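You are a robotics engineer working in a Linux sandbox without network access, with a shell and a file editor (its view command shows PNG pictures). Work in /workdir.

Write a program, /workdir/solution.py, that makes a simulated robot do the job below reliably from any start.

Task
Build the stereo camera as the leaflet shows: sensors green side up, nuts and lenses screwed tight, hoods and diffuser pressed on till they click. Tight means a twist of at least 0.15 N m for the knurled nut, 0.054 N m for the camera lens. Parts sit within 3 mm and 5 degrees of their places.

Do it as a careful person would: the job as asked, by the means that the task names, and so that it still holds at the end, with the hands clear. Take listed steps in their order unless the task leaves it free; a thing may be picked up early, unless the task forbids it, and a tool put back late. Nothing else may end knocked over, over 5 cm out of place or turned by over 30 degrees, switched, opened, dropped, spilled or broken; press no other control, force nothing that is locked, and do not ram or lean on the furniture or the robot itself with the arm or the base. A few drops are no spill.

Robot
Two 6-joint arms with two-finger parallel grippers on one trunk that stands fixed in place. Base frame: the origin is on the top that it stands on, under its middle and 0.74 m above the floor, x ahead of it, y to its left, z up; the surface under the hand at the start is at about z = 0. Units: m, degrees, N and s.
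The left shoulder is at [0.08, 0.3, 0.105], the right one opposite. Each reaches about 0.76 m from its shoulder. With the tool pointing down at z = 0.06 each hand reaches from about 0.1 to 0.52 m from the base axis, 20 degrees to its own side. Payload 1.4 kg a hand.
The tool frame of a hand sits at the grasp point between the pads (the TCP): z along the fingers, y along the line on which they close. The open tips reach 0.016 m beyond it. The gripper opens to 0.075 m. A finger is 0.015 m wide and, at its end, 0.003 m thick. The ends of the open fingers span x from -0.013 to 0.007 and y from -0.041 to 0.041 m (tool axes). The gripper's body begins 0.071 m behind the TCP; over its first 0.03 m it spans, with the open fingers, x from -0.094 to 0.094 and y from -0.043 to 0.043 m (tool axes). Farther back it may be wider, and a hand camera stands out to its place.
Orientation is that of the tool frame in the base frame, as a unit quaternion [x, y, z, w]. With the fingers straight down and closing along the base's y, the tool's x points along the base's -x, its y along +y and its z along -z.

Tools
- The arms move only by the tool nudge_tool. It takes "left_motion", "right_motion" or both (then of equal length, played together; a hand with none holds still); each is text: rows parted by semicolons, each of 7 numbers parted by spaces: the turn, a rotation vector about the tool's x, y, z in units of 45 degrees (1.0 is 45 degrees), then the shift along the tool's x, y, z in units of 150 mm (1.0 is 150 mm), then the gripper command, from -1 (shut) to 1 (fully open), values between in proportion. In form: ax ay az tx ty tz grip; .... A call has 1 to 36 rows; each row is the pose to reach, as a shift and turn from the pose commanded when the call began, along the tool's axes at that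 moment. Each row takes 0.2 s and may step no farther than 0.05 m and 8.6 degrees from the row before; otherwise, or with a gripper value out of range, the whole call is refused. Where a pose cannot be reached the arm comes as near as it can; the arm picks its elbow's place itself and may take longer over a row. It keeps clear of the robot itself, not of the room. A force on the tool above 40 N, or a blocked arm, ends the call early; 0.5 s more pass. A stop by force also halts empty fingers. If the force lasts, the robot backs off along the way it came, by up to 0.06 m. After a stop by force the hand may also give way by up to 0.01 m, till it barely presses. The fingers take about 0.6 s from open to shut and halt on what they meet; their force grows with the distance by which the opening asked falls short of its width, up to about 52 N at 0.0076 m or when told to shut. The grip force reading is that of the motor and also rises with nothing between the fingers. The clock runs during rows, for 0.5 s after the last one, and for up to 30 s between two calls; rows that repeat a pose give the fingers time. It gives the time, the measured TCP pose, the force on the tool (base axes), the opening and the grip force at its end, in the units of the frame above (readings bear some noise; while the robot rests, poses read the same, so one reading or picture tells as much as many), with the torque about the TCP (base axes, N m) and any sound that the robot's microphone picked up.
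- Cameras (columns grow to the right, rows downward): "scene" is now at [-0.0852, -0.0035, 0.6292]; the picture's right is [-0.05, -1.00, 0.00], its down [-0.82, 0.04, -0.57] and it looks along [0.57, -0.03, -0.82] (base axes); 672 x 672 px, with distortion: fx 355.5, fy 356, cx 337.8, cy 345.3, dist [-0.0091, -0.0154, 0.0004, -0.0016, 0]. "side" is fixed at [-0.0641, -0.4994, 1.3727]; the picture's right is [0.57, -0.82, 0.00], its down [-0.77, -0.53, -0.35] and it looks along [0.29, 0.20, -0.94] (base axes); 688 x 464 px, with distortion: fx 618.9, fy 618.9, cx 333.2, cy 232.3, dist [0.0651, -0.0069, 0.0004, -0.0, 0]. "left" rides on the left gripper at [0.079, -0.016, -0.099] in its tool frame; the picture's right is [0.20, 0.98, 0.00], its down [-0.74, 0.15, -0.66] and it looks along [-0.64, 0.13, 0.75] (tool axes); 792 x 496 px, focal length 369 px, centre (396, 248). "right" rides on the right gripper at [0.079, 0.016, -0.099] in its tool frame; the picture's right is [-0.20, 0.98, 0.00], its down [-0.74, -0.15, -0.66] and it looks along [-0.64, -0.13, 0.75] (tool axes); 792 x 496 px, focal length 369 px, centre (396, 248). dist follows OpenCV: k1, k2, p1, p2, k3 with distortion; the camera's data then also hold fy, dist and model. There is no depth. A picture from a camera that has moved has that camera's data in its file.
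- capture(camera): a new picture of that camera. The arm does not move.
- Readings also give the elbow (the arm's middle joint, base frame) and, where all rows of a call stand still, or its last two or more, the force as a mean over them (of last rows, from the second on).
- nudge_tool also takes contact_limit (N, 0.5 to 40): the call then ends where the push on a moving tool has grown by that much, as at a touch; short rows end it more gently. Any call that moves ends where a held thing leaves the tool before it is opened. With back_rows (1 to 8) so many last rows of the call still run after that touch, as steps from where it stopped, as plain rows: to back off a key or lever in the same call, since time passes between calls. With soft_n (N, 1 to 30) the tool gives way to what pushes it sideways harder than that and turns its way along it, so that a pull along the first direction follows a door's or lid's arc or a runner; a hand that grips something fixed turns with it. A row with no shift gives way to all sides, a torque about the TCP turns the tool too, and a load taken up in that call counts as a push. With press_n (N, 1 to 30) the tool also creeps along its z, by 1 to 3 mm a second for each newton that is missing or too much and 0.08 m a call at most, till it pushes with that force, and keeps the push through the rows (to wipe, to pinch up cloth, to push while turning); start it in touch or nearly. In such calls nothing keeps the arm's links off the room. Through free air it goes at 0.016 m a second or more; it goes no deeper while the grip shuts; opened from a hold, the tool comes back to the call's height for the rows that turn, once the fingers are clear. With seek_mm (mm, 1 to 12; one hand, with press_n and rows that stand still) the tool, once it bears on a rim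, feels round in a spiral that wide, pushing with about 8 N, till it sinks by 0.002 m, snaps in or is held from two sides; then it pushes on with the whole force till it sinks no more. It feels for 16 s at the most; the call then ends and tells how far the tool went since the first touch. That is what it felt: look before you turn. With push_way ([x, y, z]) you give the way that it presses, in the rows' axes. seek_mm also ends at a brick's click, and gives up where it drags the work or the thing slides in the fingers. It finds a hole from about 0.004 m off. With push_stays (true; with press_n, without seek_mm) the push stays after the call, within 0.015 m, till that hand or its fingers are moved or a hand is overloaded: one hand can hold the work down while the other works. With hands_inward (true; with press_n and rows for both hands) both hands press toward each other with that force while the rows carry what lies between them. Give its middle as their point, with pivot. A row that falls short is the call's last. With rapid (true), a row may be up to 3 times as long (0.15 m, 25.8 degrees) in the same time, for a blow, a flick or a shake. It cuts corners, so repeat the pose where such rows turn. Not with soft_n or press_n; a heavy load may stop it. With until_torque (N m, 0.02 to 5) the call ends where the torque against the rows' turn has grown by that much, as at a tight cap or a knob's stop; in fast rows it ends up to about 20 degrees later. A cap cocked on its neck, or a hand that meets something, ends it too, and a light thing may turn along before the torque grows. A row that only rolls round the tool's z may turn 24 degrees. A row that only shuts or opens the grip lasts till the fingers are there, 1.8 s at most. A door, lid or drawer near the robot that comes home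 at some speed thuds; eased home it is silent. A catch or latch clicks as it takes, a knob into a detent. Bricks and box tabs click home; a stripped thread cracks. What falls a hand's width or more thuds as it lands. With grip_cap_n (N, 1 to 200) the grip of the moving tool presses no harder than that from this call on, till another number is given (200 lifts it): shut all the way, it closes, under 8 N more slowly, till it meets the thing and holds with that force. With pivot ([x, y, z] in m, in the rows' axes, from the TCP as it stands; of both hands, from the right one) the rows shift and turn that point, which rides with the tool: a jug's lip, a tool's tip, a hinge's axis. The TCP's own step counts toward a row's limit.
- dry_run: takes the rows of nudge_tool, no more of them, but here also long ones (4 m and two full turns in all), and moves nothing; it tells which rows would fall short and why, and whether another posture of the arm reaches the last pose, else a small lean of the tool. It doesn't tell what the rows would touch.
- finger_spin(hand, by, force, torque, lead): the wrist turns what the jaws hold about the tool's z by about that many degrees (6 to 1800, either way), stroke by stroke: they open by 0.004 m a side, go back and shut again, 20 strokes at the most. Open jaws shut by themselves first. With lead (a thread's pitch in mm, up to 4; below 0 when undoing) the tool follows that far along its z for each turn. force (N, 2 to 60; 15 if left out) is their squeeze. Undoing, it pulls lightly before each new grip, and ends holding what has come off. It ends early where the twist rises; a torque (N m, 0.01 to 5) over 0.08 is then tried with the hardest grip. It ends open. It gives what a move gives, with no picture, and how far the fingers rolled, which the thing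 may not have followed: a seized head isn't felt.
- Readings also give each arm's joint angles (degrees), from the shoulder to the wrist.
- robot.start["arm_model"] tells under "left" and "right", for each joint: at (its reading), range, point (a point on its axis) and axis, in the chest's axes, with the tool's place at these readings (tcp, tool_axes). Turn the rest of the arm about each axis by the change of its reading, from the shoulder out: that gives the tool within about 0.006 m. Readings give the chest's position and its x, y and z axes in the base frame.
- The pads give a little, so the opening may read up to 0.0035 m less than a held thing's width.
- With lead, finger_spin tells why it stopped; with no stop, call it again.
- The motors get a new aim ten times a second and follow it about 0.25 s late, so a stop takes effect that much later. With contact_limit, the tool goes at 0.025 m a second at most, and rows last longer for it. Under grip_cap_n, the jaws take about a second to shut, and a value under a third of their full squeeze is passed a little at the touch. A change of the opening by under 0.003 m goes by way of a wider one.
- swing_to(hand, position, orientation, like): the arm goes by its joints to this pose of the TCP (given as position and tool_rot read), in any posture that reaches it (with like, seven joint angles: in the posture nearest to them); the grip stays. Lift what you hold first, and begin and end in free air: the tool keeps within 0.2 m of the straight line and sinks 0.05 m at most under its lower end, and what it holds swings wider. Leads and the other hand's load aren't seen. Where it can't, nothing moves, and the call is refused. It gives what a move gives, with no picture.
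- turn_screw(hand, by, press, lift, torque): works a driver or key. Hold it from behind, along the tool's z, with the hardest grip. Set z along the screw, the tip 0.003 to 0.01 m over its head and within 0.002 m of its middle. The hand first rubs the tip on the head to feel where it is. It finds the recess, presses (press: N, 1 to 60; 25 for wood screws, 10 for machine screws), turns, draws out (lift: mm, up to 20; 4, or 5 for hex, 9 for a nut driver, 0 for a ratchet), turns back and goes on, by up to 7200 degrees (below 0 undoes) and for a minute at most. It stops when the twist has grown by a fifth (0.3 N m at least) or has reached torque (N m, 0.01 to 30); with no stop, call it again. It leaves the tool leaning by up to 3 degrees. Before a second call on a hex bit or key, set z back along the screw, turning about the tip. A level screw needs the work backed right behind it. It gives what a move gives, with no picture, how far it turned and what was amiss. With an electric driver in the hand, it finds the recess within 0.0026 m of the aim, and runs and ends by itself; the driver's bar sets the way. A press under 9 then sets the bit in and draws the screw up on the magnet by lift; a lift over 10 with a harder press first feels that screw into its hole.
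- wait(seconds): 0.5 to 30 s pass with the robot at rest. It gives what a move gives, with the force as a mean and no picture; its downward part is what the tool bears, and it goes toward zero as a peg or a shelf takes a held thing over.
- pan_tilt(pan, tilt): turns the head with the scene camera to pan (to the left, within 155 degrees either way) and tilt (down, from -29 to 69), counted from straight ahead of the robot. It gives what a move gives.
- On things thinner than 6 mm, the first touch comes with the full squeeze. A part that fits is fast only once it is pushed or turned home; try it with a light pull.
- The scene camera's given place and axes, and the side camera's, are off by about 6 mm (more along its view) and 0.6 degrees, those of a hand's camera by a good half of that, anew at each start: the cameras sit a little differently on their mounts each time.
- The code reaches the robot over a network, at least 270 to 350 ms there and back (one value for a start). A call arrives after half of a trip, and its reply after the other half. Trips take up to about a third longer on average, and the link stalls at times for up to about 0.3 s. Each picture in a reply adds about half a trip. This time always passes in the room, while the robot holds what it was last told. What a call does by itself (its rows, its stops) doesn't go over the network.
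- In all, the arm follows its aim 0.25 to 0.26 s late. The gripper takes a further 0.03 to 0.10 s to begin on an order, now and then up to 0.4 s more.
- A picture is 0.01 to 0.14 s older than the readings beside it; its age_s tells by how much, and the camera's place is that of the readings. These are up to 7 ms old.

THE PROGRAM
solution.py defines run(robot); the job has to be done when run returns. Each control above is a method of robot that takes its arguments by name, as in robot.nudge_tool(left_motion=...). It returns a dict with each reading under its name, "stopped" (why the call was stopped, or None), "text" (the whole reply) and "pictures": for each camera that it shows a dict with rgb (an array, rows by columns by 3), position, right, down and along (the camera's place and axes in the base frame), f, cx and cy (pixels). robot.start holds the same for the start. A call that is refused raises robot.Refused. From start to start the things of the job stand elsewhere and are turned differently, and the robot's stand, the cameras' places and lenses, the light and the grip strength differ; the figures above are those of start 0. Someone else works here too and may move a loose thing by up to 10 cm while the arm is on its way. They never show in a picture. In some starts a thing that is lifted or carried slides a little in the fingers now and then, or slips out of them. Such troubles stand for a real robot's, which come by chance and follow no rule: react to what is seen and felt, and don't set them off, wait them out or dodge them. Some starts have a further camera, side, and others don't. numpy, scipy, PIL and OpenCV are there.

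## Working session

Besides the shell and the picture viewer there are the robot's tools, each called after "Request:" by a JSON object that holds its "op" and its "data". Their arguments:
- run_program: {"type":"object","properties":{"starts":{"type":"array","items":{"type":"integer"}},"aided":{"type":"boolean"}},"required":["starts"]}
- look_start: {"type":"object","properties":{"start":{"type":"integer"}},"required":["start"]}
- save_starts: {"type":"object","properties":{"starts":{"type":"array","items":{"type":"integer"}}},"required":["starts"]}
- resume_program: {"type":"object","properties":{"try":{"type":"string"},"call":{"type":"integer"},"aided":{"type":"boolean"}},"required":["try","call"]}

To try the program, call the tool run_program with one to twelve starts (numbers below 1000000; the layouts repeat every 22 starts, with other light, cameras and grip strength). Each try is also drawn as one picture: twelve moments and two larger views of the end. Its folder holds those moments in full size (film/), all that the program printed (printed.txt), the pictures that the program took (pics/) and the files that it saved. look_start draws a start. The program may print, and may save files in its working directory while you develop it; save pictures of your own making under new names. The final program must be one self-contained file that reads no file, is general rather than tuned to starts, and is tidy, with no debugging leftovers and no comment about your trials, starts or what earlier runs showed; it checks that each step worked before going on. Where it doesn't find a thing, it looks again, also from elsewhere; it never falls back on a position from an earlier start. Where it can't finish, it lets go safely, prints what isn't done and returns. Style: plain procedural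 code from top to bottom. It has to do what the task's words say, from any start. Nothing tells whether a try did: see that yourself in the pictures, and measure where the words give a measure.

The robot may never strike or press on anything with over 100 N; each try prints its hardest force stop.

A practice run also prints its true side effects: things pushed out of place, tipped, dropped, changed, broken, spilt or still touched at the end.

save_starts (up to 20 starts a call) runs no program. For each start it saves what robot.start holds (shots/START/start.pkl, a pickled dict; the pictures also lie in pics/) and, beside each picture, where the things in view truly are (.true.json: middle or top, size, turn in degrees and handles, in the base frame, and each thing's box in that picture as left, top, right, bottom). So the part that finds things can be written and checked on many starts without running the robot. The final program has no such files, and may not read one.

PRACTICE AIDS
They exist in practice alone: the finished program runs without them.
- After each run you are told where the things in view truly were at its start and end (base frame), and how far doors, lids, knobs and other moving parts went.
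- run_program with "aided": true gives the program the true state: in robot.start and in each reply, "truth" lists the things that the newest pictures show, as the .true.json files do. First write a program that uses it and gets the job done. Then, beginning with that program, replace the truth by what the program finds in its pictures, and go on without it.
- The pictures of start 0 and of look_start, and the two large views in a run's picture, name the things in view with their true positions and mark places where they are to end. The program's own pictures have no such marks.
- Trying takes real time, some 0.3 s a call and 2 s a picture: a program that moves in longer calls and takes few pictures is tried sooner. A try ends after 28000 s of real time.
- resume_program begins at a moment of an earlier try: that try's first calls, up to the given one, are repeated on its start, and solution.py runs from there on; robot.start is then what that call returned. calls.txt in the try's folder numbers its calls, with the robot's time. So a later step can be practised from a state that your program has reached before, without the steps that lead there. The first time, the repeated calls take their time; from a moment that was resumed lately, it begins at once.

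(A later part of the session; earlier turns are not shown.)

```bash
cd /workdir; cat src/f_detect.py src/g_space.py
```

```text
# ---------------------------------------------------------------- finding things in pictures

CELL, MAP_CORNER, MAP_SIZE = 2.0, np.array([-400.0, -950.0]), (700, 950)
LEAFLET = np.array([(0, -210, 0), (0, 210, 0), (149, 210, 257), (149, -210, 257),
                    (185, -210, 0), (185, 210, 0)], float)
BALL = np.array([p / length(p) for p in np.mgrid[-1:2, -1:2, -1:2].reshape(3, -1).T if p.any()])


def tones_of(rgb):
    """Brightness, redness and greenness of each pixel against those of the blue table top."""
    logs = np.log(cv2.GaussianBlur(rgb.astype(np.float32), (0, 0), 0.7) + 8)
    tones = logs @ np.float32([[1 / 3, 1, -0.5], [1 / 3, 0, 1], [1 / 3, -1, -0.5]])
    bright, red, green = tones[::4, ::4].reshape(-1, 3).T
    bluish = (bright > 3.9) & (red < -0.12) & (red > -0.6) & (green > 0) & (green < -0.4 * red)
    if bluish.sum() < 200:
        return tones - np.float32([4.85, -0.28, 0.06])
    return tones - np.median(np.c_[bright, red, green][bluish], axis=0).astype(np.float32)


def likeness(tones, colour):
    best = 0
    for ranges in COLOURS[colour]:
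        low, high = np.float32(ranges[::2]), np.float32(ranges[1::2])
        off = [(channel - np.clip(channel, a, b)) / np.float32(soft)
               for channel, a, b, soft in zip(cv2.split(tones), low, high, (0.15, 0.06, 0.035))]
        best = np.maximum(best, cv2.exp(-np.minimum(off[0] ** 2 + off[1] ** 2 + off[2] ** 2, 20)))
    return best


def to_cells(xy):
    return (np.asarray(xy)[..., :2] - MAP_CORNER) / CELL


def from_above(view, image, z=0.0, step=1):
    """An image of a view laid out on the map (every step-th cell), as if all it shows were at the height z."""
    lens = np.array([[view.f, 0, view.centre[0]], [0, view.f, view.centre[1]], [0, 0, 1]])
    plane = np.array([[CELL * step, 0, MAP_CORNER[0]], [0, CELL * step, MAP_CORNER[1]], [0, 0, z], [0, 0, 1]])
    H = lens @ view.inverse[:3] @ plane
    columns, rows = MAP_SIZE[0] // step, MAP_SIZE[1] // step
    laid = cv2.warpPerspective(np.float32(image), H, (columns, rows), flags=cv2.INTER_LINEAR | cv2.WARP_INVERSE_MAP)
    depth = np.float32(H[2, 0] * np.arange(columns)) + np.float32(H[2, 1] * np.arange(rows)[:, None] + H[2, 2])
    return laid * ((depth > 30) & (depth < 3.2 * (view.pose[2, 3] - z)))


def fill_hull(image, pixels, value):
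    corners = np.round(np.clip(pixels, -5000, 5000) * 8).astype(np.int32)
    cv2.fillConvexPoly(image, cv2.convexHull(corners), value, shift=3)


def rim(e, z, grow=0.0):
    """The corners of a solid's cross-section at the height z."""
    angles = np.arange(16) * np.pi / 8
    unit = [(-1, -1), (1, -1), (1, 1), (-1, 1)] if e.kind == "box" else np.c_[np.cos(angles), np.sin(angles)]
    return np.c_[np.multiply(unit, (e.a + grow, e.b + grow)) + (e.x, e.y), np.full(len(unit), z)]


def corners_of(e, grow=0.0):
    return np.vstack([rim(e, e.z0, grow), rim(e, e.z1, grow)])


def painted(view, shape, T, size):
    """The shape's silhouette in a square view, and the part of it that has each colour."""
    names = [ANY, *COLOURS]
    labels, eye = np.zeros((size, size), np.uint8), apply(inverse(T), view.pose[:3, 3])
    for e in sorted(shape, key=lambda e: e.z1 * np.sign(eye[2])):
        if e.z1 > e.z0:
            fill_hull(labels, project(view, apply(T, corners_of(e)))[0], 1 + names.index(e.side))
        if eye[2] > e.z1:
            fill_hull(labels, project(view, apply(T, rim(e, e.z1)))[0], 1 + names.index(e.top))
    return labels > 0, {names[k - 1]: labels == k for k in np.unique(labels) if k > 1}


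def match_colours(view, kind, poses, reach):
    """Of the poses, each shifted by up to reach, the one that best fits the colours; and how well."""
    middle = apply(poses[0], (0, 0, kind.shape[0].z1 / 2))
    scale = max(1.1, kind.radius / 40)
    half, slide = int((np.hypot(kind.radius, kind.height * 0.75) + 8) / scale), int(np.ceil(reach / scale))
    along = middle - view.pose[:3, 3]
    right = np.cross(view.pose[:3, 1], along)
    axes = np.array([v / length(v) for v in (right, np.cross(along, right), along)]).T
    patch = Record(f=length(along) / scale, centre=np.full(2, float(half)))
    place_camera(patch, frame(axes, view.pose[:3, 3]))
    grid = np.dstack([*np.meshgrid(*[np.arange(-half - slide, half + slide + 1) / patch.f] * 2)])
    source = project(view, apply(patch.pose, 100 * np.dstack([grid, np.ones(grid.shape[:2])])))[0].astype(np.float32)
    tones = cv2.remap(view.tones, source, None, cv2.INTER_LINEAR)
    seen = cv2.remap(np.uint8(~view.covered), source, None, cv2.INTER_NEAREST) > 0
    maps = {colour: np.where(seen, likeness(tones, colour), np.float32(0.5))
            for colour in {"table", "wood"} | {c for e in kind.shape for c in (e.top, e.side) if c}}
    ground = np.maximum(maps["table"], maps["wood"] * (1.0 if kind.rest else 0.5))

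    def share(likely, mask):
        return cv2.matchTemplate(likely, np.float32(mask / mask.sum()), cv2.TM_CCORR)

    best = 0.0, poses[0]
    for T in poses:
        silhouette, colours = painted(patch, kind.shape, T, 2 * half + 1)
        away = cv2.distanceTransform(np.uint8(~silhouette), cv2.DIST_L2, 3)
        weights = {colour: np.sqrt(mask.sum()) for colour, mask in colours.items()}
        score = sum(weights[c] * share(maps[c], colours[c]) for c in colours) / sum(weights.values())
        score = score * share(ground, (away > 1.5) & (away < 5))
        row, column = np.unravel_index(score.argmax(), score.shape)
        if score.max() > best[0]:
            moved = on_level(patch, patch.centre + (column - slide, row - slide), middle[2]) - middle
            best = score.max(), pose(*moved) @ T
    return best


def seeds_of(view, kind):
    """Places within reach where the picture has a blob of the kind's colour and size, with table round it."""
    for colour in {kind.colour, "table"} - set(view.likely):
        view.likely[colour] = likeness(view.tones, colour) * ~view.covered
    step = 2 if kind.radius < 50 else 5
    blob, ground = (from_above(view, view.likely[colour], kind.rest + 0.7 * kind.shape[0].z1, step)
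                    for colour in (kind.colour, "table"))
    size = int(1.9 * kind.radius / CELL / step) | 1
    near = cv2.GaussianBlur(cv2.blur(blob, (size, size)), (0, 0), size / 6)
    wide = 2 * size + 9
    peaks = ((near == cv2.dilate(near, np.ones((size // 2 | 1,) * 2))) & (near > 0.12)
             & (cv2.blur(ground, (wide, wide)) > 0.25) & (near > 1.5 * cv2.blur(blob, (wide, wide))))
    seeds = np.argwhere(peaks)[:, ::-1] * step * CELL + MAP_CORNER
    return [seed for seed in seeds if min(length(seed - arm_base(hand)[:2]) for hand in SIDE) < 830]


def table_sigma(kind, place=4.0, height=0.5):
    """How far a thing that stands on the table may be from where it is expected."""
    return place, place, height, 0.3 * DEG, 0.3 * DEG, 4 * DEG if kind.period else 1e-3


def detect(view, kinds, around=None):
    """The things of these kinds that a view shows, best first; around = (place, distance) limits the search."""
    found, view.likely = [], {}
    for kind in kinds:
        yaws = np.arange(0, kind.period or 0.01, min(4.5 / kind.radius, 15 * DEG) if kind.radius < 50 else 4 * DEG)
        for seed in seeds_of(view, kind):
            if around is None or length(seed - around[0][:2]) < around[1]:
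                colours, T = match_colours(view, kind, [pose(*seed, kind.rest, yaw) for yaw in yaws],
                                           5 + 0.3 * kind.radius)
                if colours > 0.4:
                    T, edges, _ = fit_shape(view, kind.shape, T, table_sigma(kind), reaches=(3, 2, 1.5))
                    found.append(Record(kind=kind, pose=T, colours=colours, edges=edges,
                                        score=0.7 * colours + 0.3 * edges, thing=None,
                                        grain=length(T[:3, 3] - view.pose[:3, 3]) / view.f))
    kept = []
    for one in sorted(found, key=lambda one: -one.score):
        if not any(overlap(one.kind, one.pose, other.kind, other.pose) for other in kept):
            kept.append(one)
    return kept


def overlap(kind, T, other, U):
    """Whether the bodies of two things at T and U would lie in each other."""
    if other.radius > kind.radius:
        return overlap(other, U, kind, T)
    x, y, _ = np.abs(apply(inverse(T), U[:3, 3]))
    return np.hypot(max(0, x - kind.shape[0].a + kind.width / 2), y) < 0.45 * (kind.width + other.width)


def sample(view, image, points):
    """An image of a view at the pixels of points (rows x columns x 3); zero outside it."""
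    pixels, depth = project(view, points)
    return cv2.remap(image, np.float32(pixels), None, cv2.INTER_LINEAR) * (depth > 50)


def find_wall(views, corners):
    """Of the table's sides, the one that has the wall over it: the pose of its middle, x into the wall."""
    layers = [(2 * likeness(view.tones, "wall") - 0.5) * ~view.covered for view in views]
    sides = []
    for a, b, c in zip(corners, np.roll(corners, 1, axis=0), np.roll(corners, 2, axis=0)):
        strip = np.array([np.linspace((*a, z), (*b, z), 40) for z in (40, 80, 120, 160)])
        score = sum(sample(view, layer, strip).sum() for view, layer in zip(views, layers))
        sides.append((score, pose(*(a + b) / 2, 0, np.arctan2(*(b - c)[::-1]))))
    return max(sides, key=lambda side: side[0])[1]


def find_leaflet(views, wall):
    """The pose of the leaflet's foot. It stands before the wall, with paper on its face and table before it."""
    def on_face(across, up):
        return np.array([(u * 0.5, a, u * 0.866) for a in across for u in up])

    across, up = np.linspace(-195, 195, 9), np.linspace(12, 285, 7)
    face, foot = on_face(across, up), on_face(across, [0]) - (15, 0, 0)
    beside = np.vstack([on_face((-225, 225), up[2:]), on_face(across, [312])])
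    layers = []
    for view in views:
        paper = cv2.morphologyEx(likeness(view.tones, "paper"), cv2.MORPH_CLOSE, np.ones((9, 9)))
        table = likeness(view.tones, "table")
        layers.append([cv2.GaussianBlur(layer * ~view.covered, (0, 0), 2)
                       for layer in (2 * paper - 1 - table, 4 * table - 2 - 2 * paper, 0.45 - 1.5 * paper)])

    def best_of(xs, ys, yaws):
        best, places = (-np.inf,), np.array([(x, y, 0) for x in xs for y in ys], np.float32)
        for yaw in yaws:
            score = sum(sample(view, image, apply(wall, places[:, None] + apply(pose(yaw=yaw), points))).sum(1)
                        for view, images in zip(views, layers) for image, points in zip(images, (face, foot, beside)))
            best = max(best, (score.max(), *places[score.argmax(), :2], yaw))
        return best[1:]

    x, y, yaw = best_of(np.arange(-300, -180, 12), np.arange(-400, 400, 16), np.arange(-16, 17, 4) * DEG)
    steps = np.arange(-4, 5) * 3
    x, y, yaw = best_of(x + steps, y + steps, yaw + steps * 0.25 * DEG)
    return wall @ pose(x, y, 0, yaw)


def fill_solid(view, mask, corners):
    """Marks where a convex solid shows, as far as it lies before the camera."""
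    pixels, depth = project(view, corners)
    if depth.min() <= 25 < depth.max():
        pixels, depth = project(view, np.linspace(corners[:, None], corners[None], 12).reshape(-1, 3))
    if depth.max() > 25:
        fill_hull(mask, pixels[depth > 25], 1)


def cover(world, view):
    """Marks the pixels of a view where the robot or the leaflet is in the way."""
    mask = np.uint8(view.covered)
    balls = [robot_balls(hand, q)[:8 if hand == view.shot.owner.hand else None] for hand, q in view.joints.items()]
    solids = [ball[:3] + (ball[3] + 4) * BALL for ball in np.vstack([MAST, *balls])]
    solids += [corners_of(foot, 5) for foot in ARM_FEET]
    if world.leaflet is not None:
        solids.append(apply(world.leaflet, LEAFLET * (1, 1.03, 1.03)))
    for corners in solids:
        fill_solid(view, mask, corners)
    view.covered = mask > 0
    return view


# ---------------------------------------------------------------- room to move

CRUISE = 60.0  # an empty hand keeps this far from the table
CARRY = 20.0  # a part is carried this low, where nothing is in its way
LEVELS = (130, 100, 80, 60, 45, 30, 20, 10, 0)
TALL = 160.0  # the height assumed where no picture tells
OUTWARD = (40, 20, 0, -20, 60, 80)  # bearings for a parked arm, in degrees


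def finger_cloud():
    """Points on the +y finger and its carriage, counted from its pad."""
    points = []
    for z in (TIP, 12.8, 6, 0, -6, -12.6, -20, -28, -35, -50, -71):
        back = np.interp(-z, (-TIP, -12.8, 35, 50), (0, -6.6, -49, -94))
        thickness = np.interp(-z, (-TIP, 12.6, 50), (2.7, 7.5, 27))
        points += [(x, y, z) for x in np.linspace(back, 6.4, 3 + int(-back / 11)) for y in (0, thickness)]
    return np.array(points)


FINGER_CLOUD = finger_cloud()
HAND_BODY = np.mgrid[-94:6:4j, -43:43:3j, -95:-71:2j].reshape(3, -1).T
HAND_CAMERA = np.mgrid[-12:12:3j, -12:12:3j, -22:0:2j].reshape(3, -1).T


def hand_points(arm, opening, load=None):
    """Points on a hand and on what it holds, in the tool's frame."""
    points = [(FINGER_CLOUD + (0, opening / 2, 0)) * (1, side, 1) for side in (-1, 1)]
    points += [HAND_BODY, apply(arm.mount, HAND_CAMERA)]
    if load:
        points.append(apply(load.pose, outline(load.kind.shape, np.array([1e3, 0, 1e3]), 14)[:, :3]))
    return np.vstack(points)


def new_map(value=0.0):
    return np.full(MAP_SIZE[::-1], value, np.float32)


def map_at(image, points):
    column, row = np.clip(np.round(to_cells(points)).astype(int), 0, np.array(MAP_SIZE) - 1).T
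    return image[row, column]


def map_points(mask, step=1):
    return np.argwhere(mask[::step, ::step])[:, ::-1] * step * CELL + MAP_CORNER


def widened(image, margin):
    return cv2.dilate(image, cv2.getStructuringElement(cv2.MORPH_ELLIPSE, (2 * int(margin / CELL) + 1,) * 2))


def without_slivers(image, width):
    return cv2.morphologyEx(np.float32(image), cv2.MORPH_OPEN, np.ones((int(width / CELL) | 1,) * 2))


def carve(world, view):
    """Lowers the map of heights to the lines along which a view shows bare table, or a low thing on it."""
    bare = cv2.erode(np.uint8(likeness(view.tones, "table") * ~view.covered > 0.5), np.ones((2, 2)))
    low = bare.copy()
    for thing in world.things:
        if thing.kind.height < 10:
            fill_solid(view, low, apply(thing.spot.pose, corners_of(thing.kind.shape[0], 2)))
    for z in LEVELS:
        if z < view.pose[2, 3] - 40:
            clear = from_above(view, low * ~view.covered if z >= 30 else bare, z) > 0.5
            np.minimum(world.heights, z, out=world.heights, where=clear)


def map_room(world, views):
    """Finds the table top, and the planes that bound the wall and the leaflet before it."""
    patches = np.uint8(without_slivers(world.heights == 0, 30))
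    _, labels, stats, _ = cv2.connectedComponentsWithStats(patches)
    largest = labels == 1 + stats[1:, cv2.CC_STAT_AREA].argmax()
    corners = cv2.boxPoints(cv2.minAreaRect(np.float32(map_points(largest))))
    world.table = new_map()
    fill_hull(world.table, to_cells(corners), 1)
    wall = find_wall(views, corners)
    world.leaflet = find_leaflet(views, wall)
    faces = [(-0.866, 0, 0.5, 0), (0.99, 0, 0.139, -183), (0, 1, 0, -210), (0, -1, 0, -210), (0, 0, 1, -257)]
    world.solids = [faces @ inverse(world.leaflet), [(-1, 0, 0, 10)] @ inverse(wall)]


def heights_of(placed):
    """A map of the heights of shapes, each given with its pose."""
    heights = new_map()
    solids = [apply(T, corners_of(e)) for shape, T in placed for e in shape if e.z1 > e.z0]
    for corners in sorted(solids, key=lambda corners: corners[:, 2].max()):
        fill_hull(heights, to_cells(corners), corners[:, 2].max())
    return heights


def obstacles(world, without=None, idle=False):
    """What is in the way: height maps with a tight and a wide margin, and a map of unknown things.

    With idle, each arm reckons with the other one as parked.
    """
    feet = [(ARM_FEET + [rod(0, 0, 0, 20, 60, ANY)], pose())]
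    things = [(thing.kind.shape, thing.spot.pose) for thing in world.things]
    explained = heights_of(feet + things + [([rod(60, y, 0, 1, 62, ANY) for y in (-300, 300)], pose())])
    fill_hull(explained, to_cells(apply(world.leaflet, LEAFLET)), 1)
    unknown = without_slivers(world.heights * world.table * (widened(explained, 6) == 0), 6)
    known = heights_of(feet + [placed for placed, thing in zip(things, world.things) if thing is not without])
    postures = [arm.rest if idle else joints_for(arm.hand, arm.reading) for arm in world.arms.values()]
    others = [np.vstack([MAST, robot_balls(hand, q)]) for hand, q in zip(world.arms, postures)]
    return Record(tight=widened(np.maximum(known, without_slivers(unknown * (unknown > 45), 14)), 2),
                  wide=widened(np.maximum(known, unknown), 14), clutter=unknown > 0,
                  solids=world.solids, others=dict(zip(world.arms, others[::-1])), failed=world.failed)


def lack_of_height(space, arm, balls):
    """How far balls (x, y, z, radius) must rise to travel safely."""
    floor = CARRY if arm.load else CRUISE
    return (np.maximum(map_at(space.wide, balls) + 12, floor) - balls[:, 2] + balls[:, 3]).max()


def hand_balls(arm, q, points):
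    return np.c_[apply(true_chain(arm, q, gravity_load(arm.hand, q))[0], points), np.zeros(len(points))]


def intrusion(space, arm, q, points, tight=False):
    """How deep the arm at these readings, with these points on its hand, reaches into anything."""
    hand, links = hand_balls(arm, q, points), arm_balls(arm.hand, q)
    balls = np.vstack([hand, links[4:]])
    if tight:
        depths = [(map_at(space.tight, balls) - 0.5 - balls[:, 2] + balls[:, 3]).max()]
    else:
        depths = [lack_of_height(space, arm, balls)]
    depths += [((5 if tight else 18) + balls[:, 3] - (balls[:, :3] @ faces[:, :3].T + faces[:, 3]).max(1)).max()
               for faces in space.solids]
    for some, others, margin in ((balls[::-3], space.others[arm.hand], 0), (hand[::3], links[:8], -6)):
        gaps = length(some[:, None, :3] - others[:, :3]) - some[:, 3:] - others[:, 3]
        depths.append(margin + (0 if tight else 12) - gaps.min())
    return max(depths)


def ladder(space, arm, T, points, way=UP):
    """Poses from T out along a way, leaned where the arm is short, till the hand is above everything."""
    poses = []
    for distance in np.arange(0, 200, 5):
        U = within_reach(arm, pose(*distance * way) @ T)
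        if U is None:
            break
        poses.append(U)
        if lack_of_height(space, arm, np.c_[apply(U, points), np.zeros(len(points))]) <= 0:
            break
    return poses


def rise(world, space, arm, way=UP):
    """Lifts the hand till it is above everything."""
    poses = ladder(space, arm, true_pose(arm, arm.command), hand_points(arm, arm.opening, arm.load), way)
    if len(poses) > 1:
        follow(world, arm, poses[:0:-2][::-1])


def by_joints(hand, stations, step):
    """Joint angles from station to station, by which the tool moves about step at a time."""
    out = [stations[0]]
    for a, b in zip(stations, stations[1:]):
        fine = [chain(hand, q)[0] for q in np.linspace(a, b, 9)]
        distance, turned = np.max([apart(A, B) for A, B in zip(fine, fine[1:])], axis=0) * 8
        out += list(np.linspace(a, b, 2 + int(max(distance / step, turned / (7 * DEG))))[1:])
    return out


def low_routes(space, arm, start, goal, points):
    """Ways on which a held part keeps close over what lies under it, the lowest and shortest first."""
    middle, choices = chain(arm.hand, (start + goal) / 2)[0], []
    aside = min(70, 0.3 * apart(chain(arm.hand, start)[0], chain(arm.hand, goal)[0])[0])
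    for x, y in np.mgrid[-2:3, -2:3].reshape(2, -1).T * aside if aside > 20 else [(0, 0)]:
        via = joints_for(arm.hand, pose(x, y) @ middle)
        if slack(via) > 0:
            way = by_joints(arm.hand, [start, via, goal], 18)
            lacks = np.array([lack_of_height(space, arm, hand_balls(arm, q, points)) for q in way])
            apart_by = np.abs(np.subtract.outer(*[range(len(way))] * 2))
            lacks = (lacks - 15 * np.maximum(apart_by - 1, 0)).max(1)
            poses = [raised(chain(arm.hand, q)[0], lack + 1) for q, lack in zip(way, lacks)]
            choices.append((sum(T[2, 3] for T in poses), poses))
    for _, poses in sorted(choices, key=lambda choice: choice[0])[:8]:
        yield [joints_for(arm.hand, T) for T in poses] + [goal]


def high_routes(hand, start, goal):
    """Ways between two sets of joint angles, the shortest detours first."""
    def drawn_in(q, share, roll):
        return np.r_[q[:5] + share * np.r_[0, DEG * np.array([-20, 20, -8, 0]) - q[1:5]], roll]

    detours = [[]] + [[q - (0, lift * DEG, 0, 0, 0, 0) for q in (start, goal)] for lift in (3, 7, 14)]
    detours += [[drawn_in(start, share, first), drawn_in(goal, share, second)]
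                for share in (0.3, 0.6, 1.0) for first, second in ((start[5], goal[5]), (0, 0))]
    random = np.random.default_rng(0)
    detours += [[drawn_in(q, random.uniform(0, 1), random.uniform(-1.6, 1.6)) + random.normal(0, 12 * DEG, 6)
                 for q in (start, goal)] for _ in range(40)]
    for stations in detours:
        yield by_joints(hand, [start, *stations, goal], 34)


def routes(space, arm, goal, points):
    """Free ways to the goal's joint angles. Next to its ends, a way may be as narrow as they are."""
    start, narrow = joints_for(arm.hand, arm.command), []
    ends = np.maximum([intrusion(space, arm, q, points) for q in (start, goal)], 0)
    for ways in (low_routes(space, arm, start, goal, points) if arm.load else [], high_routes(arm.hand, start, goal)):
        for way in ways:
            if min(slack(q) for q in way) < min(0, slack(start)):
                continue
            places = np.array([chain(arm.hand, q)[0][:3, 3] for q in way])
            allowed = 2 + (ends * (length(places[:, None] - places[[0, -1]]) < 80)).max(1)
            depths = np.array([intrusion(space, arm, q, points) for q in way])
            if (depths <= allowed).all():
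                yield way
            elif (depths <= allowed + 10).all():
                narrow.append((np.maximum(depths - allowed, 0).sum(), way))
    yield from (way for _, way in sorted(narrow, key=lambda choice: choice[0])[:4])


def travel(world, space, arm, goal, opening=None, then=()):
    """Takes the hand up and over to the goal's joint angles, if the robot also admits the poses to follow then."""
    rise(world, space, arm)
    after = [reading_for(arm, T) for T in then]
    for way in routes(space, arm, goal, hand_points(arm, max(arm.opening, opening or 0), arm.load)):
        commands = [chain(arm.hand, q)[0] for q in way]
        admitted = admits(world, arm, commands + after)
        if admitted == len(commands + after):
            if not play(world, arm, commands, opening):
                raise Setback("the arm was stopped on its way")
            return
        if admitted >= len(commands) - 1:
            break
    raise NoWay("no free way was found")


def park(world, arm, bearings=OUTWARD, lean=-18):
    """Raises an arm out of the way, turned outward as far as there is room."""
    space, points = obstacles(world), hand_points(arm, 75)
    postures = [DEG * np.array([SIDE[arm.hand] * bearing, lean, -44 - 0.45 * lean, -8, 0, 0]) for bearing in bearings]
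    arm.rest = min(postures, key=lambda q: max(0, intrusion(space, arm, q, points)))
    if np.abs(joints_for(arm.hand, arm.command) - arm.rest).max() > 3 * DEG:
        travel(world, space, arm, arm.rest)
```

```bash
cd /workdir; cat src/h_survey.py src/i_plan.py
```

```text
# ---------------------------------------------------------------- keeping track of the things

def known(world, kind):
    """The things of a kind, the most trusted first."""
    return sorted((thing for thing in world.things if thing.kind.name == kind.name), key=lambda thing: -thing.trust)


def forget(world, things):
    world.things = [thing for thing in world.things if not any(thing is other for other in things)]


def grounded(view, one, thing):
    """The upright pose in which a detection would show as it does: as high as the thing, or else as is usual."""
    rest, middle = thing.spot.pose[2, 3] if thing else one.kind.rest, 0.7 * one.kind.shape[0].z1
    x, y, _ = on_level(view, project(view, apply(one.pose, (0, 0, middle)))[0], rest + middle)
    return pose(x, y, rest, yaw_of(one.pose))


def facing_like(kind, T, yaw):
    """Of the poses that are alike for this kind, the one nearest to a yaw."""
    lack = wrap(yaw - yaw_of(T))
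    return T @ pose(yaw=lack - (wrap(lack, kind.period) if kind.period else 0))


def pair_up(world, view, found, doubt):
    """Pairs detections with known things that lie within doubt of them and agree on a common shift."""
    pairs = [(one, thing, (grounded(view, one, thing) - thing.spot.pose)[:2, 3])
             for one in found for thing in known(world, one.kind) if one.thing is None and thing.shot is not view.shot]
    pairs = [pair for pair in pairs if length(pair[2]) < doubt + 3 * pair[0].grain]
    if not pairs:
        return
    shifts = np.array([shift for _, _, shift in pairs])
    agreement = np.exp(-(length(shifts[:, None] - shifts) / (8 + doubt / 4)) ** 2)
    agreement = agreement[(agreement.sum(1) - length(shifts) / (4 * doubt)).argmax()]
    for k in np.argsort(-agreement):
        one, thing, _ = pairs[k]
        if agreement[k] > 0.1 and one.thing is None and thing.shot is not view.shot:
            one.thing, thing.shot = thing, view.shot
            one.pose = facing_like(one.kind, one.pose, yaw_of(thing.spot.pose))
            add_sighting(world, view, thing, one.pose)
    before = view.pose
    calibrate(world)
    place_camera(view, camera_motion(view.shot)[0])
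    for one in found:
        one.pose = view.pose @ inverse(before) @ one.pose


def take_note(world, view, one):
    """Lets a detection improve the thing that it shows, or enter as a new thing in place of its rivals."""
    T, trust, thing = grounded(view, one, one.thing), one.score - 0.1 * one.grain, one.thing
    if thing and length((T - thing.spot.pose)[:2, 3]) < 3 + 2 * one.grain:
        if trust > thing.trust and one.kind.radius < 50:
            thing.spot.pose = pose(*thing.spot.pose[:3, 3], yaw_of(T))
        thing.trust = max(thing.trust, trust)
        return
    rivals = [other for other in world.things if other is thing or overlap(one.kind, T, other.kind, other.spot.pose)
              or (other.kind.name == one.kind.name and one.kind.radius > 50)]
    if all(trust > other.trust or other.kind.name == one.kind.name for other in rivals):
        forget(world, rivals)
        world.things.append(Record(kind=one.kind, spot=Record(pose=T), trust=trust, shot=view.shot))
        add_sighting(world, view, world.things[-1], one.pose)


def find_plate(world, view, kind, doubt):
    """Detections of a plate: followed from where it is known to be, or else looked for afresh."""
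    def fitted(poses, share):
        for T in poses:
            pixels, depth = project(view, apply(T, np.linspace((-120, 0, 5), (120, 0, 5), 13)))
            if np.mean(in_picture(view, pixels) & (depth > 50)) > share:
                T, support, _ = fit_shape(view, kind.shape, T, (6, 6, 3, DEG, DEG, 3 * DEG),
                                          search=int(doubt), reaches=(6, 4, 3, 2, 1.5))
                if support > 0.62:
                    return [Record(kind=kind, pose=T, score=support, thing=None, grain=depth.mean() / view.f)]
        return []

    last = [thing.spot.pose for thing in known(world, kind)]
    return fitted(last, 0.35) or fitted([facing_like(kind, one.pose, yaw_of(last[0]) if last else world.work_yaw)
                                         for one in detect(view, [kind]) if one.colours > 0.45], 0.6)


def shows_table(view, thing):
    """Whether a view shows bare table where the thing should stand."""
    body = thing.kind.shape[0]
    pixels, depth = project(view, apply(thing.spot.pose, rim(body, (body.z0 + body.z1) / 2, -2)))
    return (depth.min() > 50 and in_picture(view, pixels).all()
            and likeness(cv2.remap(view.tones, np.float32(pixels[None]), None, cv2.INTER_LINEAR), "table").mean() > 0.85)


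def on_work(world, view, one):
    """Whether a detection is only a part that is built in already."""
    middle = apply(one.pose, [(0, 0, one.kind.height / 2)])
    return any(hidden(work.kind.shape, apply(inverse(work.spot.pose), view.pose[:3, 3]),
                      apply(inverse(work.spot.pose), middle), 2)[0] for work in known(world, world.work_kind))


def observe(world, view, around=None, doubts=(12,)):
    """Brings things, calibration and maps up to date with a view.

    doubts tell how far off the view may be at first. False if it shows too little to go by.
    """
    kinds = list({step.kind.name: step.kind for step, _ in world.to_do}.values())
    if any(arm.load for arm in world.arms.values()):
        kinds = []
    found = [one for one in detect(cover(world, view), [kind for kind in kinds if kind.radius < 50], around)
             if one.score > 0.55 and not on_work(world, view, one)]
    for doubt in doubts:
        pair_up(world, view, found, doubt)
    if doubts[0] > 12 and view.shot.owner.hand and sum(one.thing is not None for one in found) < 2:
        return False
    for kind in [world.work_kind] + [kind for kind in kinds if kind.radius > 50]:
        found += find_plate(world, view, kind, 12)
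    pair_up(world, view, found, 12)
    for one in found:
        take_note(world, view, one)
    forget(world, [thing for thing in world.things if thing.shot is not view.shot and shows_table(view, thing)])
    if world.surveyed or view.shot.owner is world.head:
        carve(world, view)
    return True


def head_views(world, pans=(0, 50, -50)):
    views = []
    for pan in pans:
        note(world, world.robot.pan_tilt(pan=pan, tilt=58))
        views.append(look(world, world.head))
    return views


def look_round(world, pans=(0, 50, -50)):
    for view in head_views(world, pans):
        observe(world, view)


def look_at_room(world):
    """Maps the table, the wall and the leaflet anew with the head's camera; returns its views."""
    views, world.leaflet = head_views(world), None
    for view in views:
        carve(world, cover(world, view))
    map_room(world, views)
    return views


def look_behind_arms(world):
    """Leans the arms forward and looks at what they hid; returns the views."""
    views = []
    for arm in world.arms.values():
        with suppress(NoWay):
            park(world, arm, (-25, -10, 5, -40), lean=25)
        views += head_views(world, [55 * SIDE[arm.hand]])
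        observe(world, views[-1])
        park(world, arm)
    return views


def look_from_aside(world, arm, targets, taken):
    """Takes a hand to a posture, unlike those taken, from which its camera sees many targets; returns which."""
    random, points, choices = np.random.default_rng(len(taken)), hand_points(arm, 75), []
    space, view = obstacles(world), Record(**vars(arm.blank))
    for _ in range(600):
        bearing, radius, z, roll, pitch = random.uniform((-2.3, 130, 95, -1.7, 0), (2.3, 560, 170, 1.7, 0.6))
        x, y, _ = arm_base(arm.hand) + radius * about(2, bearing)[:, 0]
        T = leaned(arm.hand, tool_down(x, y, z, bearing + roll), pitch * random.integers(2))
        q = joints_for(arm.hand, T)
        if slack(q) > 8 * DEG:
            place_camera(view, T @ arm.mount)
            pixels, depth = project(view, targets)
            worth = in_picture(view, pixels) * (depth > 60) * np.minimum(1, 280 / np.maximum(depth, 1)) ** 2
            novelty = min([1.2] + [length((q - other) * (1, 1, 1, 1, 1, 0.6)) for other in taken])
            choices.append((np.sqrt(worth.sum()) * novelty, T, worth > 0.4))
    for _, T, in_view in sorted(choices, key=lambda choice: -choice[0]):
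        q = joints_at(arm, T)
        if slack(q) > 0 and intrusion(space, arm, q, points) <= (0 if world.surveyed else -12):
            taken.append(q)
            travel(world, space, arm, q, 75)
            return in_view
    raise NoWay("there is no place to look from")


def calibrate_arm(world, arm):
    """Looks at the things from several sides, to learn where the hand and its camera truly are."""
    set_opening(world, arm, 75)
    view, taken, good, mounted = look(world, arm), [], 0, False
    arm.blank = Record(f=view.f, centre=view.centre, covered=view.covered)
    for _ in range(10):
        targets = np.vstack([apply(thing.spot.pose, [(x, 0, 10)]) for thing in world.things
                             for x in ((-100, 0, 100) if thing.kind.radius > 50 else (0,))])
        with suppress(NoWay):
            look_from_aside(world, arm, targets, taken)
            view = look(world, arm)
            mounted = mounted or calibrate_mount(arm, view)
            good += observe(world, refresh(view), doubts=((70, 30, 12), (35, 12), (20, 12))[min(good, 2)])
        if good == 5:
            break
    park(world, arm)


def survey(world):
    """Finds the things and what stands round them, and calibrates head and arms."""
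    look_at_room(world)
    for arm in world.arms.values():
        above = [within_reach(arm, raised(arm.command, z)) for z in np.arange(10, 320 - arm.command[2, 3], 30)]
        follow(world, arm, [T for T in above if T is not None])
    for arm in world.arms.values():
        park(world, arm)
    for view in look_at_room(world):
        observe(world, refresh(view), doubts=(35, 12))
    behind = look_behind_arms(world)
    for arm in world.arms.values():
        calibrate_arm(world, arm)
    world.heights = new_map(TALL)
    for view in behind:
        carve(world, cover(world, refresh(view)))
    for view in look_at_room(world):
        observe(world, refresh(view))
    world.surveyed = True


def search(world, kind):
    """Looks for a kind of thing till one is known: with the head, then with the hands into every corner."""
    for arm in world.arms.values():
        park(world, arm)
    look_round(world, (0, 50, 100, -50, -100))
    if not known(world, kind):
        look_behind_arms(world)
    unsure = map_points(without_slivers(obstacles(world).clutter, 10), 5)
    targets = np.vstack([np.c_[unsure, np.full(len(unsure), 10)], *[thing.spot.pose[:3, 3] for thing in world.things]])
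    for arm in list(world.arms.values()) * 2:
        taken = []
        for _ in range(4):
            if known(world, kind):
                return
            with suppress(NoWay):
                targets = targets[~look_from_aside(world, arm, targets, taken)]
                observe(world, look(world, arm))
        park(world, arm)
    if not known(world, kind):
        raise Setback(f"no {kind.name} was found")


# ---------------------------------------------------------------- planning grips

PITCHES = DEG * np.array([0, 12, -12, 24, -24, 35, -35, 45, 55])
ROOM = 12.0  # how much wider than a part the fingers open
TIP_CORNERS = np.array([(6.4, 0, 15.1), (5, 0, TIP), (-6.6, 0, 12.8)])


def grip_at(point, tip, yaw, pitch):
    """The tool's pose with its pads on either side of a point (x, y), and its lowest corner at the height tip."""
    T = tool_down(0, 0, 0, yaw, pitch)
    return pose(*point - apply(T, (0, 0, 10))[:2], tip - apply(T, TIP_CORNERS)[:, 2].min()) @ T


def turns_of(kind):
    return [pose(yaw=yaw) for yaw in np.arange(0, 2 * np.pi - 0.01, kind.period or 15 * DEG)]


def strain(space, arm, poses, points):
    """How awkward it is for an arm to pass these poses; infinite if it cannot."""
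    if any(slack(joints_for(arm.hand, T)) < -10 * DEG for T in poses):
        return np.inf
    joints = [joints_at(arm, T) for T in poses]
    least = min(slack(q) for q in joints)
    if least < 2 * DEG or any(intrusion(space, arm, q, points, tight=True) > 0 for q in joints):
        return np.inf
    hand = apply(poses[0], points)
    crowding = np.mean(hand[:, 2] < map_at(space.wide, hand)) + np.mean(map_at(space.clutter, hand) * (hand[:, 2] < 30))
    failures = sum(np.exp(-np.sum(np.divide(apart(poses[0], T), (40, 25 * DEG)) ** 2))
                   for other, T in space.failed if other is arm)
    return max(0, 1 - least / (14 * DEG)) + 0.1 * joints[0][5] ** 2 + 6 * crowding + 4 * failures


def way_in(T, top):
    """The tool's poses for taking or leaving a part at T: there, farther out, and just clear of the height top."""
    clear = np.clip((top + 8 - apply(T, TIP_CORNERS)[:, 2].min()) / -T[2, 2], 8, 45)
    return [T @ pose(z=-distance) for distance in (0, clear / 2, clear)]


def seat_of(world, step, place):
    works = known(world, world.work_kind)
    if not works:
        raise Setback("the work is not in sight")
    return works[0].spot.pose @ pose(place, 0, step.home)


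def best_seat(world, space, arm, step, place, load):
    """The least strain with which a part can be built in as it is held, and its turn on the work."""
    seat, turns, points = seat_of(world, step, place), turns_of(step.kind), hand_points(arm, load.width + ROOM)
    strains = np.array([strain(space, arm, [raised(seat @ turned @ inverse(load.pose), z) for z in (1, step.lift + 9)],
                               points) for turned in turns])
    if step.fix == "screw":
        strains += sum(0.25 * np.isinf(np.roll(strains, k)) for k in range(1, 9))
    return strains.min(), turns[strains.argmin()]


def grips(world, step, pitch, rest):
    """Each arm with each way of holding a part that rests at a height."""
    return [(arm, Record(kind=step.kind, width=width,
                         pose=inverse(grip_at(np.zeros(2), max(step.tip, 0.8 - rest), yaw * DEG, pitch))))
            for arm in world.arms.values() for yaw, width in step.holds]


def plan_pick(world, step, place):
    """Chooses thing, arm and grip. Unless the plan is direct, the part has to be set down for the seater."""
    things = known(world, step.kind)[:sum(other is step for other, _ in world.to_do)]
    spaces = [obstacles(world, thing, idle=True) for thing in things]
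    seater, best = None, Record(cost=np.inf)
    for pitch in PITCHES:
        leaning = max(pitch, -1.3 * pitch) / (12 * DEG)
        if seater and best.cost < leaning + 0.5:
            continue
        may_seat = abs(pitch) <= 24 * DEG or (seater is None and pitch <= 45 * DEG)
        for thing, space in zip(things, spaces):
            for arm, load in grips(world, step, pitch, thing.spot.pose[2, 3]):
                seat = best_seat(world, space, arm, step, place, load)[0] if may_seat else np.inf
                if seat + leaning < (seater.cost if seater else np.inf):
                    seater = Record(arm=arm, cost=seat + leaning)
                points = hand_points(arm, load.width + ROOM)
                for turned in turns_of(step.kind):
                    T = thing.spot.pose @ turned @ inverse(load.pose)
                    poses = way_in(T, thing.spot.pose[2, 3] + step.kind.height)
                    distance, angle = apart(tool_pose(arm), T)
                    cost = (strain(space, arm, poses, points) + min(seat, 6) + leaning
                            + min(distance, 200) / 600 + angle / 4)
                    if cost < best.cost:
                        best = Record(thing=thing, arm=arm, load=load, turned=turned, poses=poses,
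                                      cost=cost, direct=seat < 8)
    if seater is None or best.cost == np.inf:
        raise Setback(f"the {step.kind.name} or its place is out of reach")
    best.seater = seater.arm
    return best


def plan_drop(world, space, arm, load, seater, lie):
    """The tool's poses for setting a load down on bare table in the attitude lie, where the seater can take it."""
    bare = (world.heights == 0) & (world.table > 0) & (space.tight == 0)
    room = CELL * cv2.distanceTransform(np.uint8(bare), cv2.DIST_L2, 3)
    spots = map_points(room > min(load.kind.radius + 15, 0.9 * room.max()), 10)
    awkward = (np.abs(length(spots - arm_base(seater.hand)[:2]) - 330) / 80 - np.minimum(map_at(room, spots), 90) / 25
               + np.abs(length(spots - arm_base(arm.hand)[:2]) - 360) / 200 + length(spots - arm.reading[:2, 3]) / 300)
    points, top = hand_points(arm, load.width + ROOM), top_of(load.kind, lie)
    for x, y in spots[np.argsort(awkward)[:120:3]]:
        ways = [way_in(pose(x, y, 2, yaw) @ lie @ inverse(load.pose), top) for yaw in np.arange(0, 360, 20) * DEG]
        strains = [strain(space, arm, poses, points) for poses in ways]
        if min(strains) < 3:
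            return ways[np.argmin(strains)]
    return None


def top_of(kind, T):
    return max(apply(T, corners_of(e))[:, 2].max() for e in kind.shape)


def plan_strokes(world, space, step, place):
    """The arm, its grip, and the yaws from which and to which it can best turn a part in its seat."""
    seat, notch, best = seat_of(world, step, place), 10 * DEG, None
    for pitch in PITCHES[:8]:
        for arm, load in grips(world, step, pitch, step.home):
            points = hand_points(arm, load.width + ROOM)
            poses = [seat @ pose(yaw=k * notch) @ inverse(load.pose) for k in range(36)]
            free = [strain(space, arm, [T, raised(T, 12)], points) < 3 for T in poses]
            for first in np.flatnonzero(free):
                count = (free[first:] + free[:first] + [False]).index(False) - 1
                worth = min(count, 18) - abs(pitch) / (4 * DEG) + (apart(tool_pose(arm), seat)[0] < 120)
                if count >= 3 and (best is None or worth > best.worth):
                    best = Record(arm=arm, load=load, worth=worth, start=(first + count) * notch, span=count * notch)
        if best and best.worth >= 15 - abs(pitch) / (4 * DEG):
            break
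    if best is None:
        raise Setback(f"the {step.kind.name} is out of reach for turning")
    return best
```

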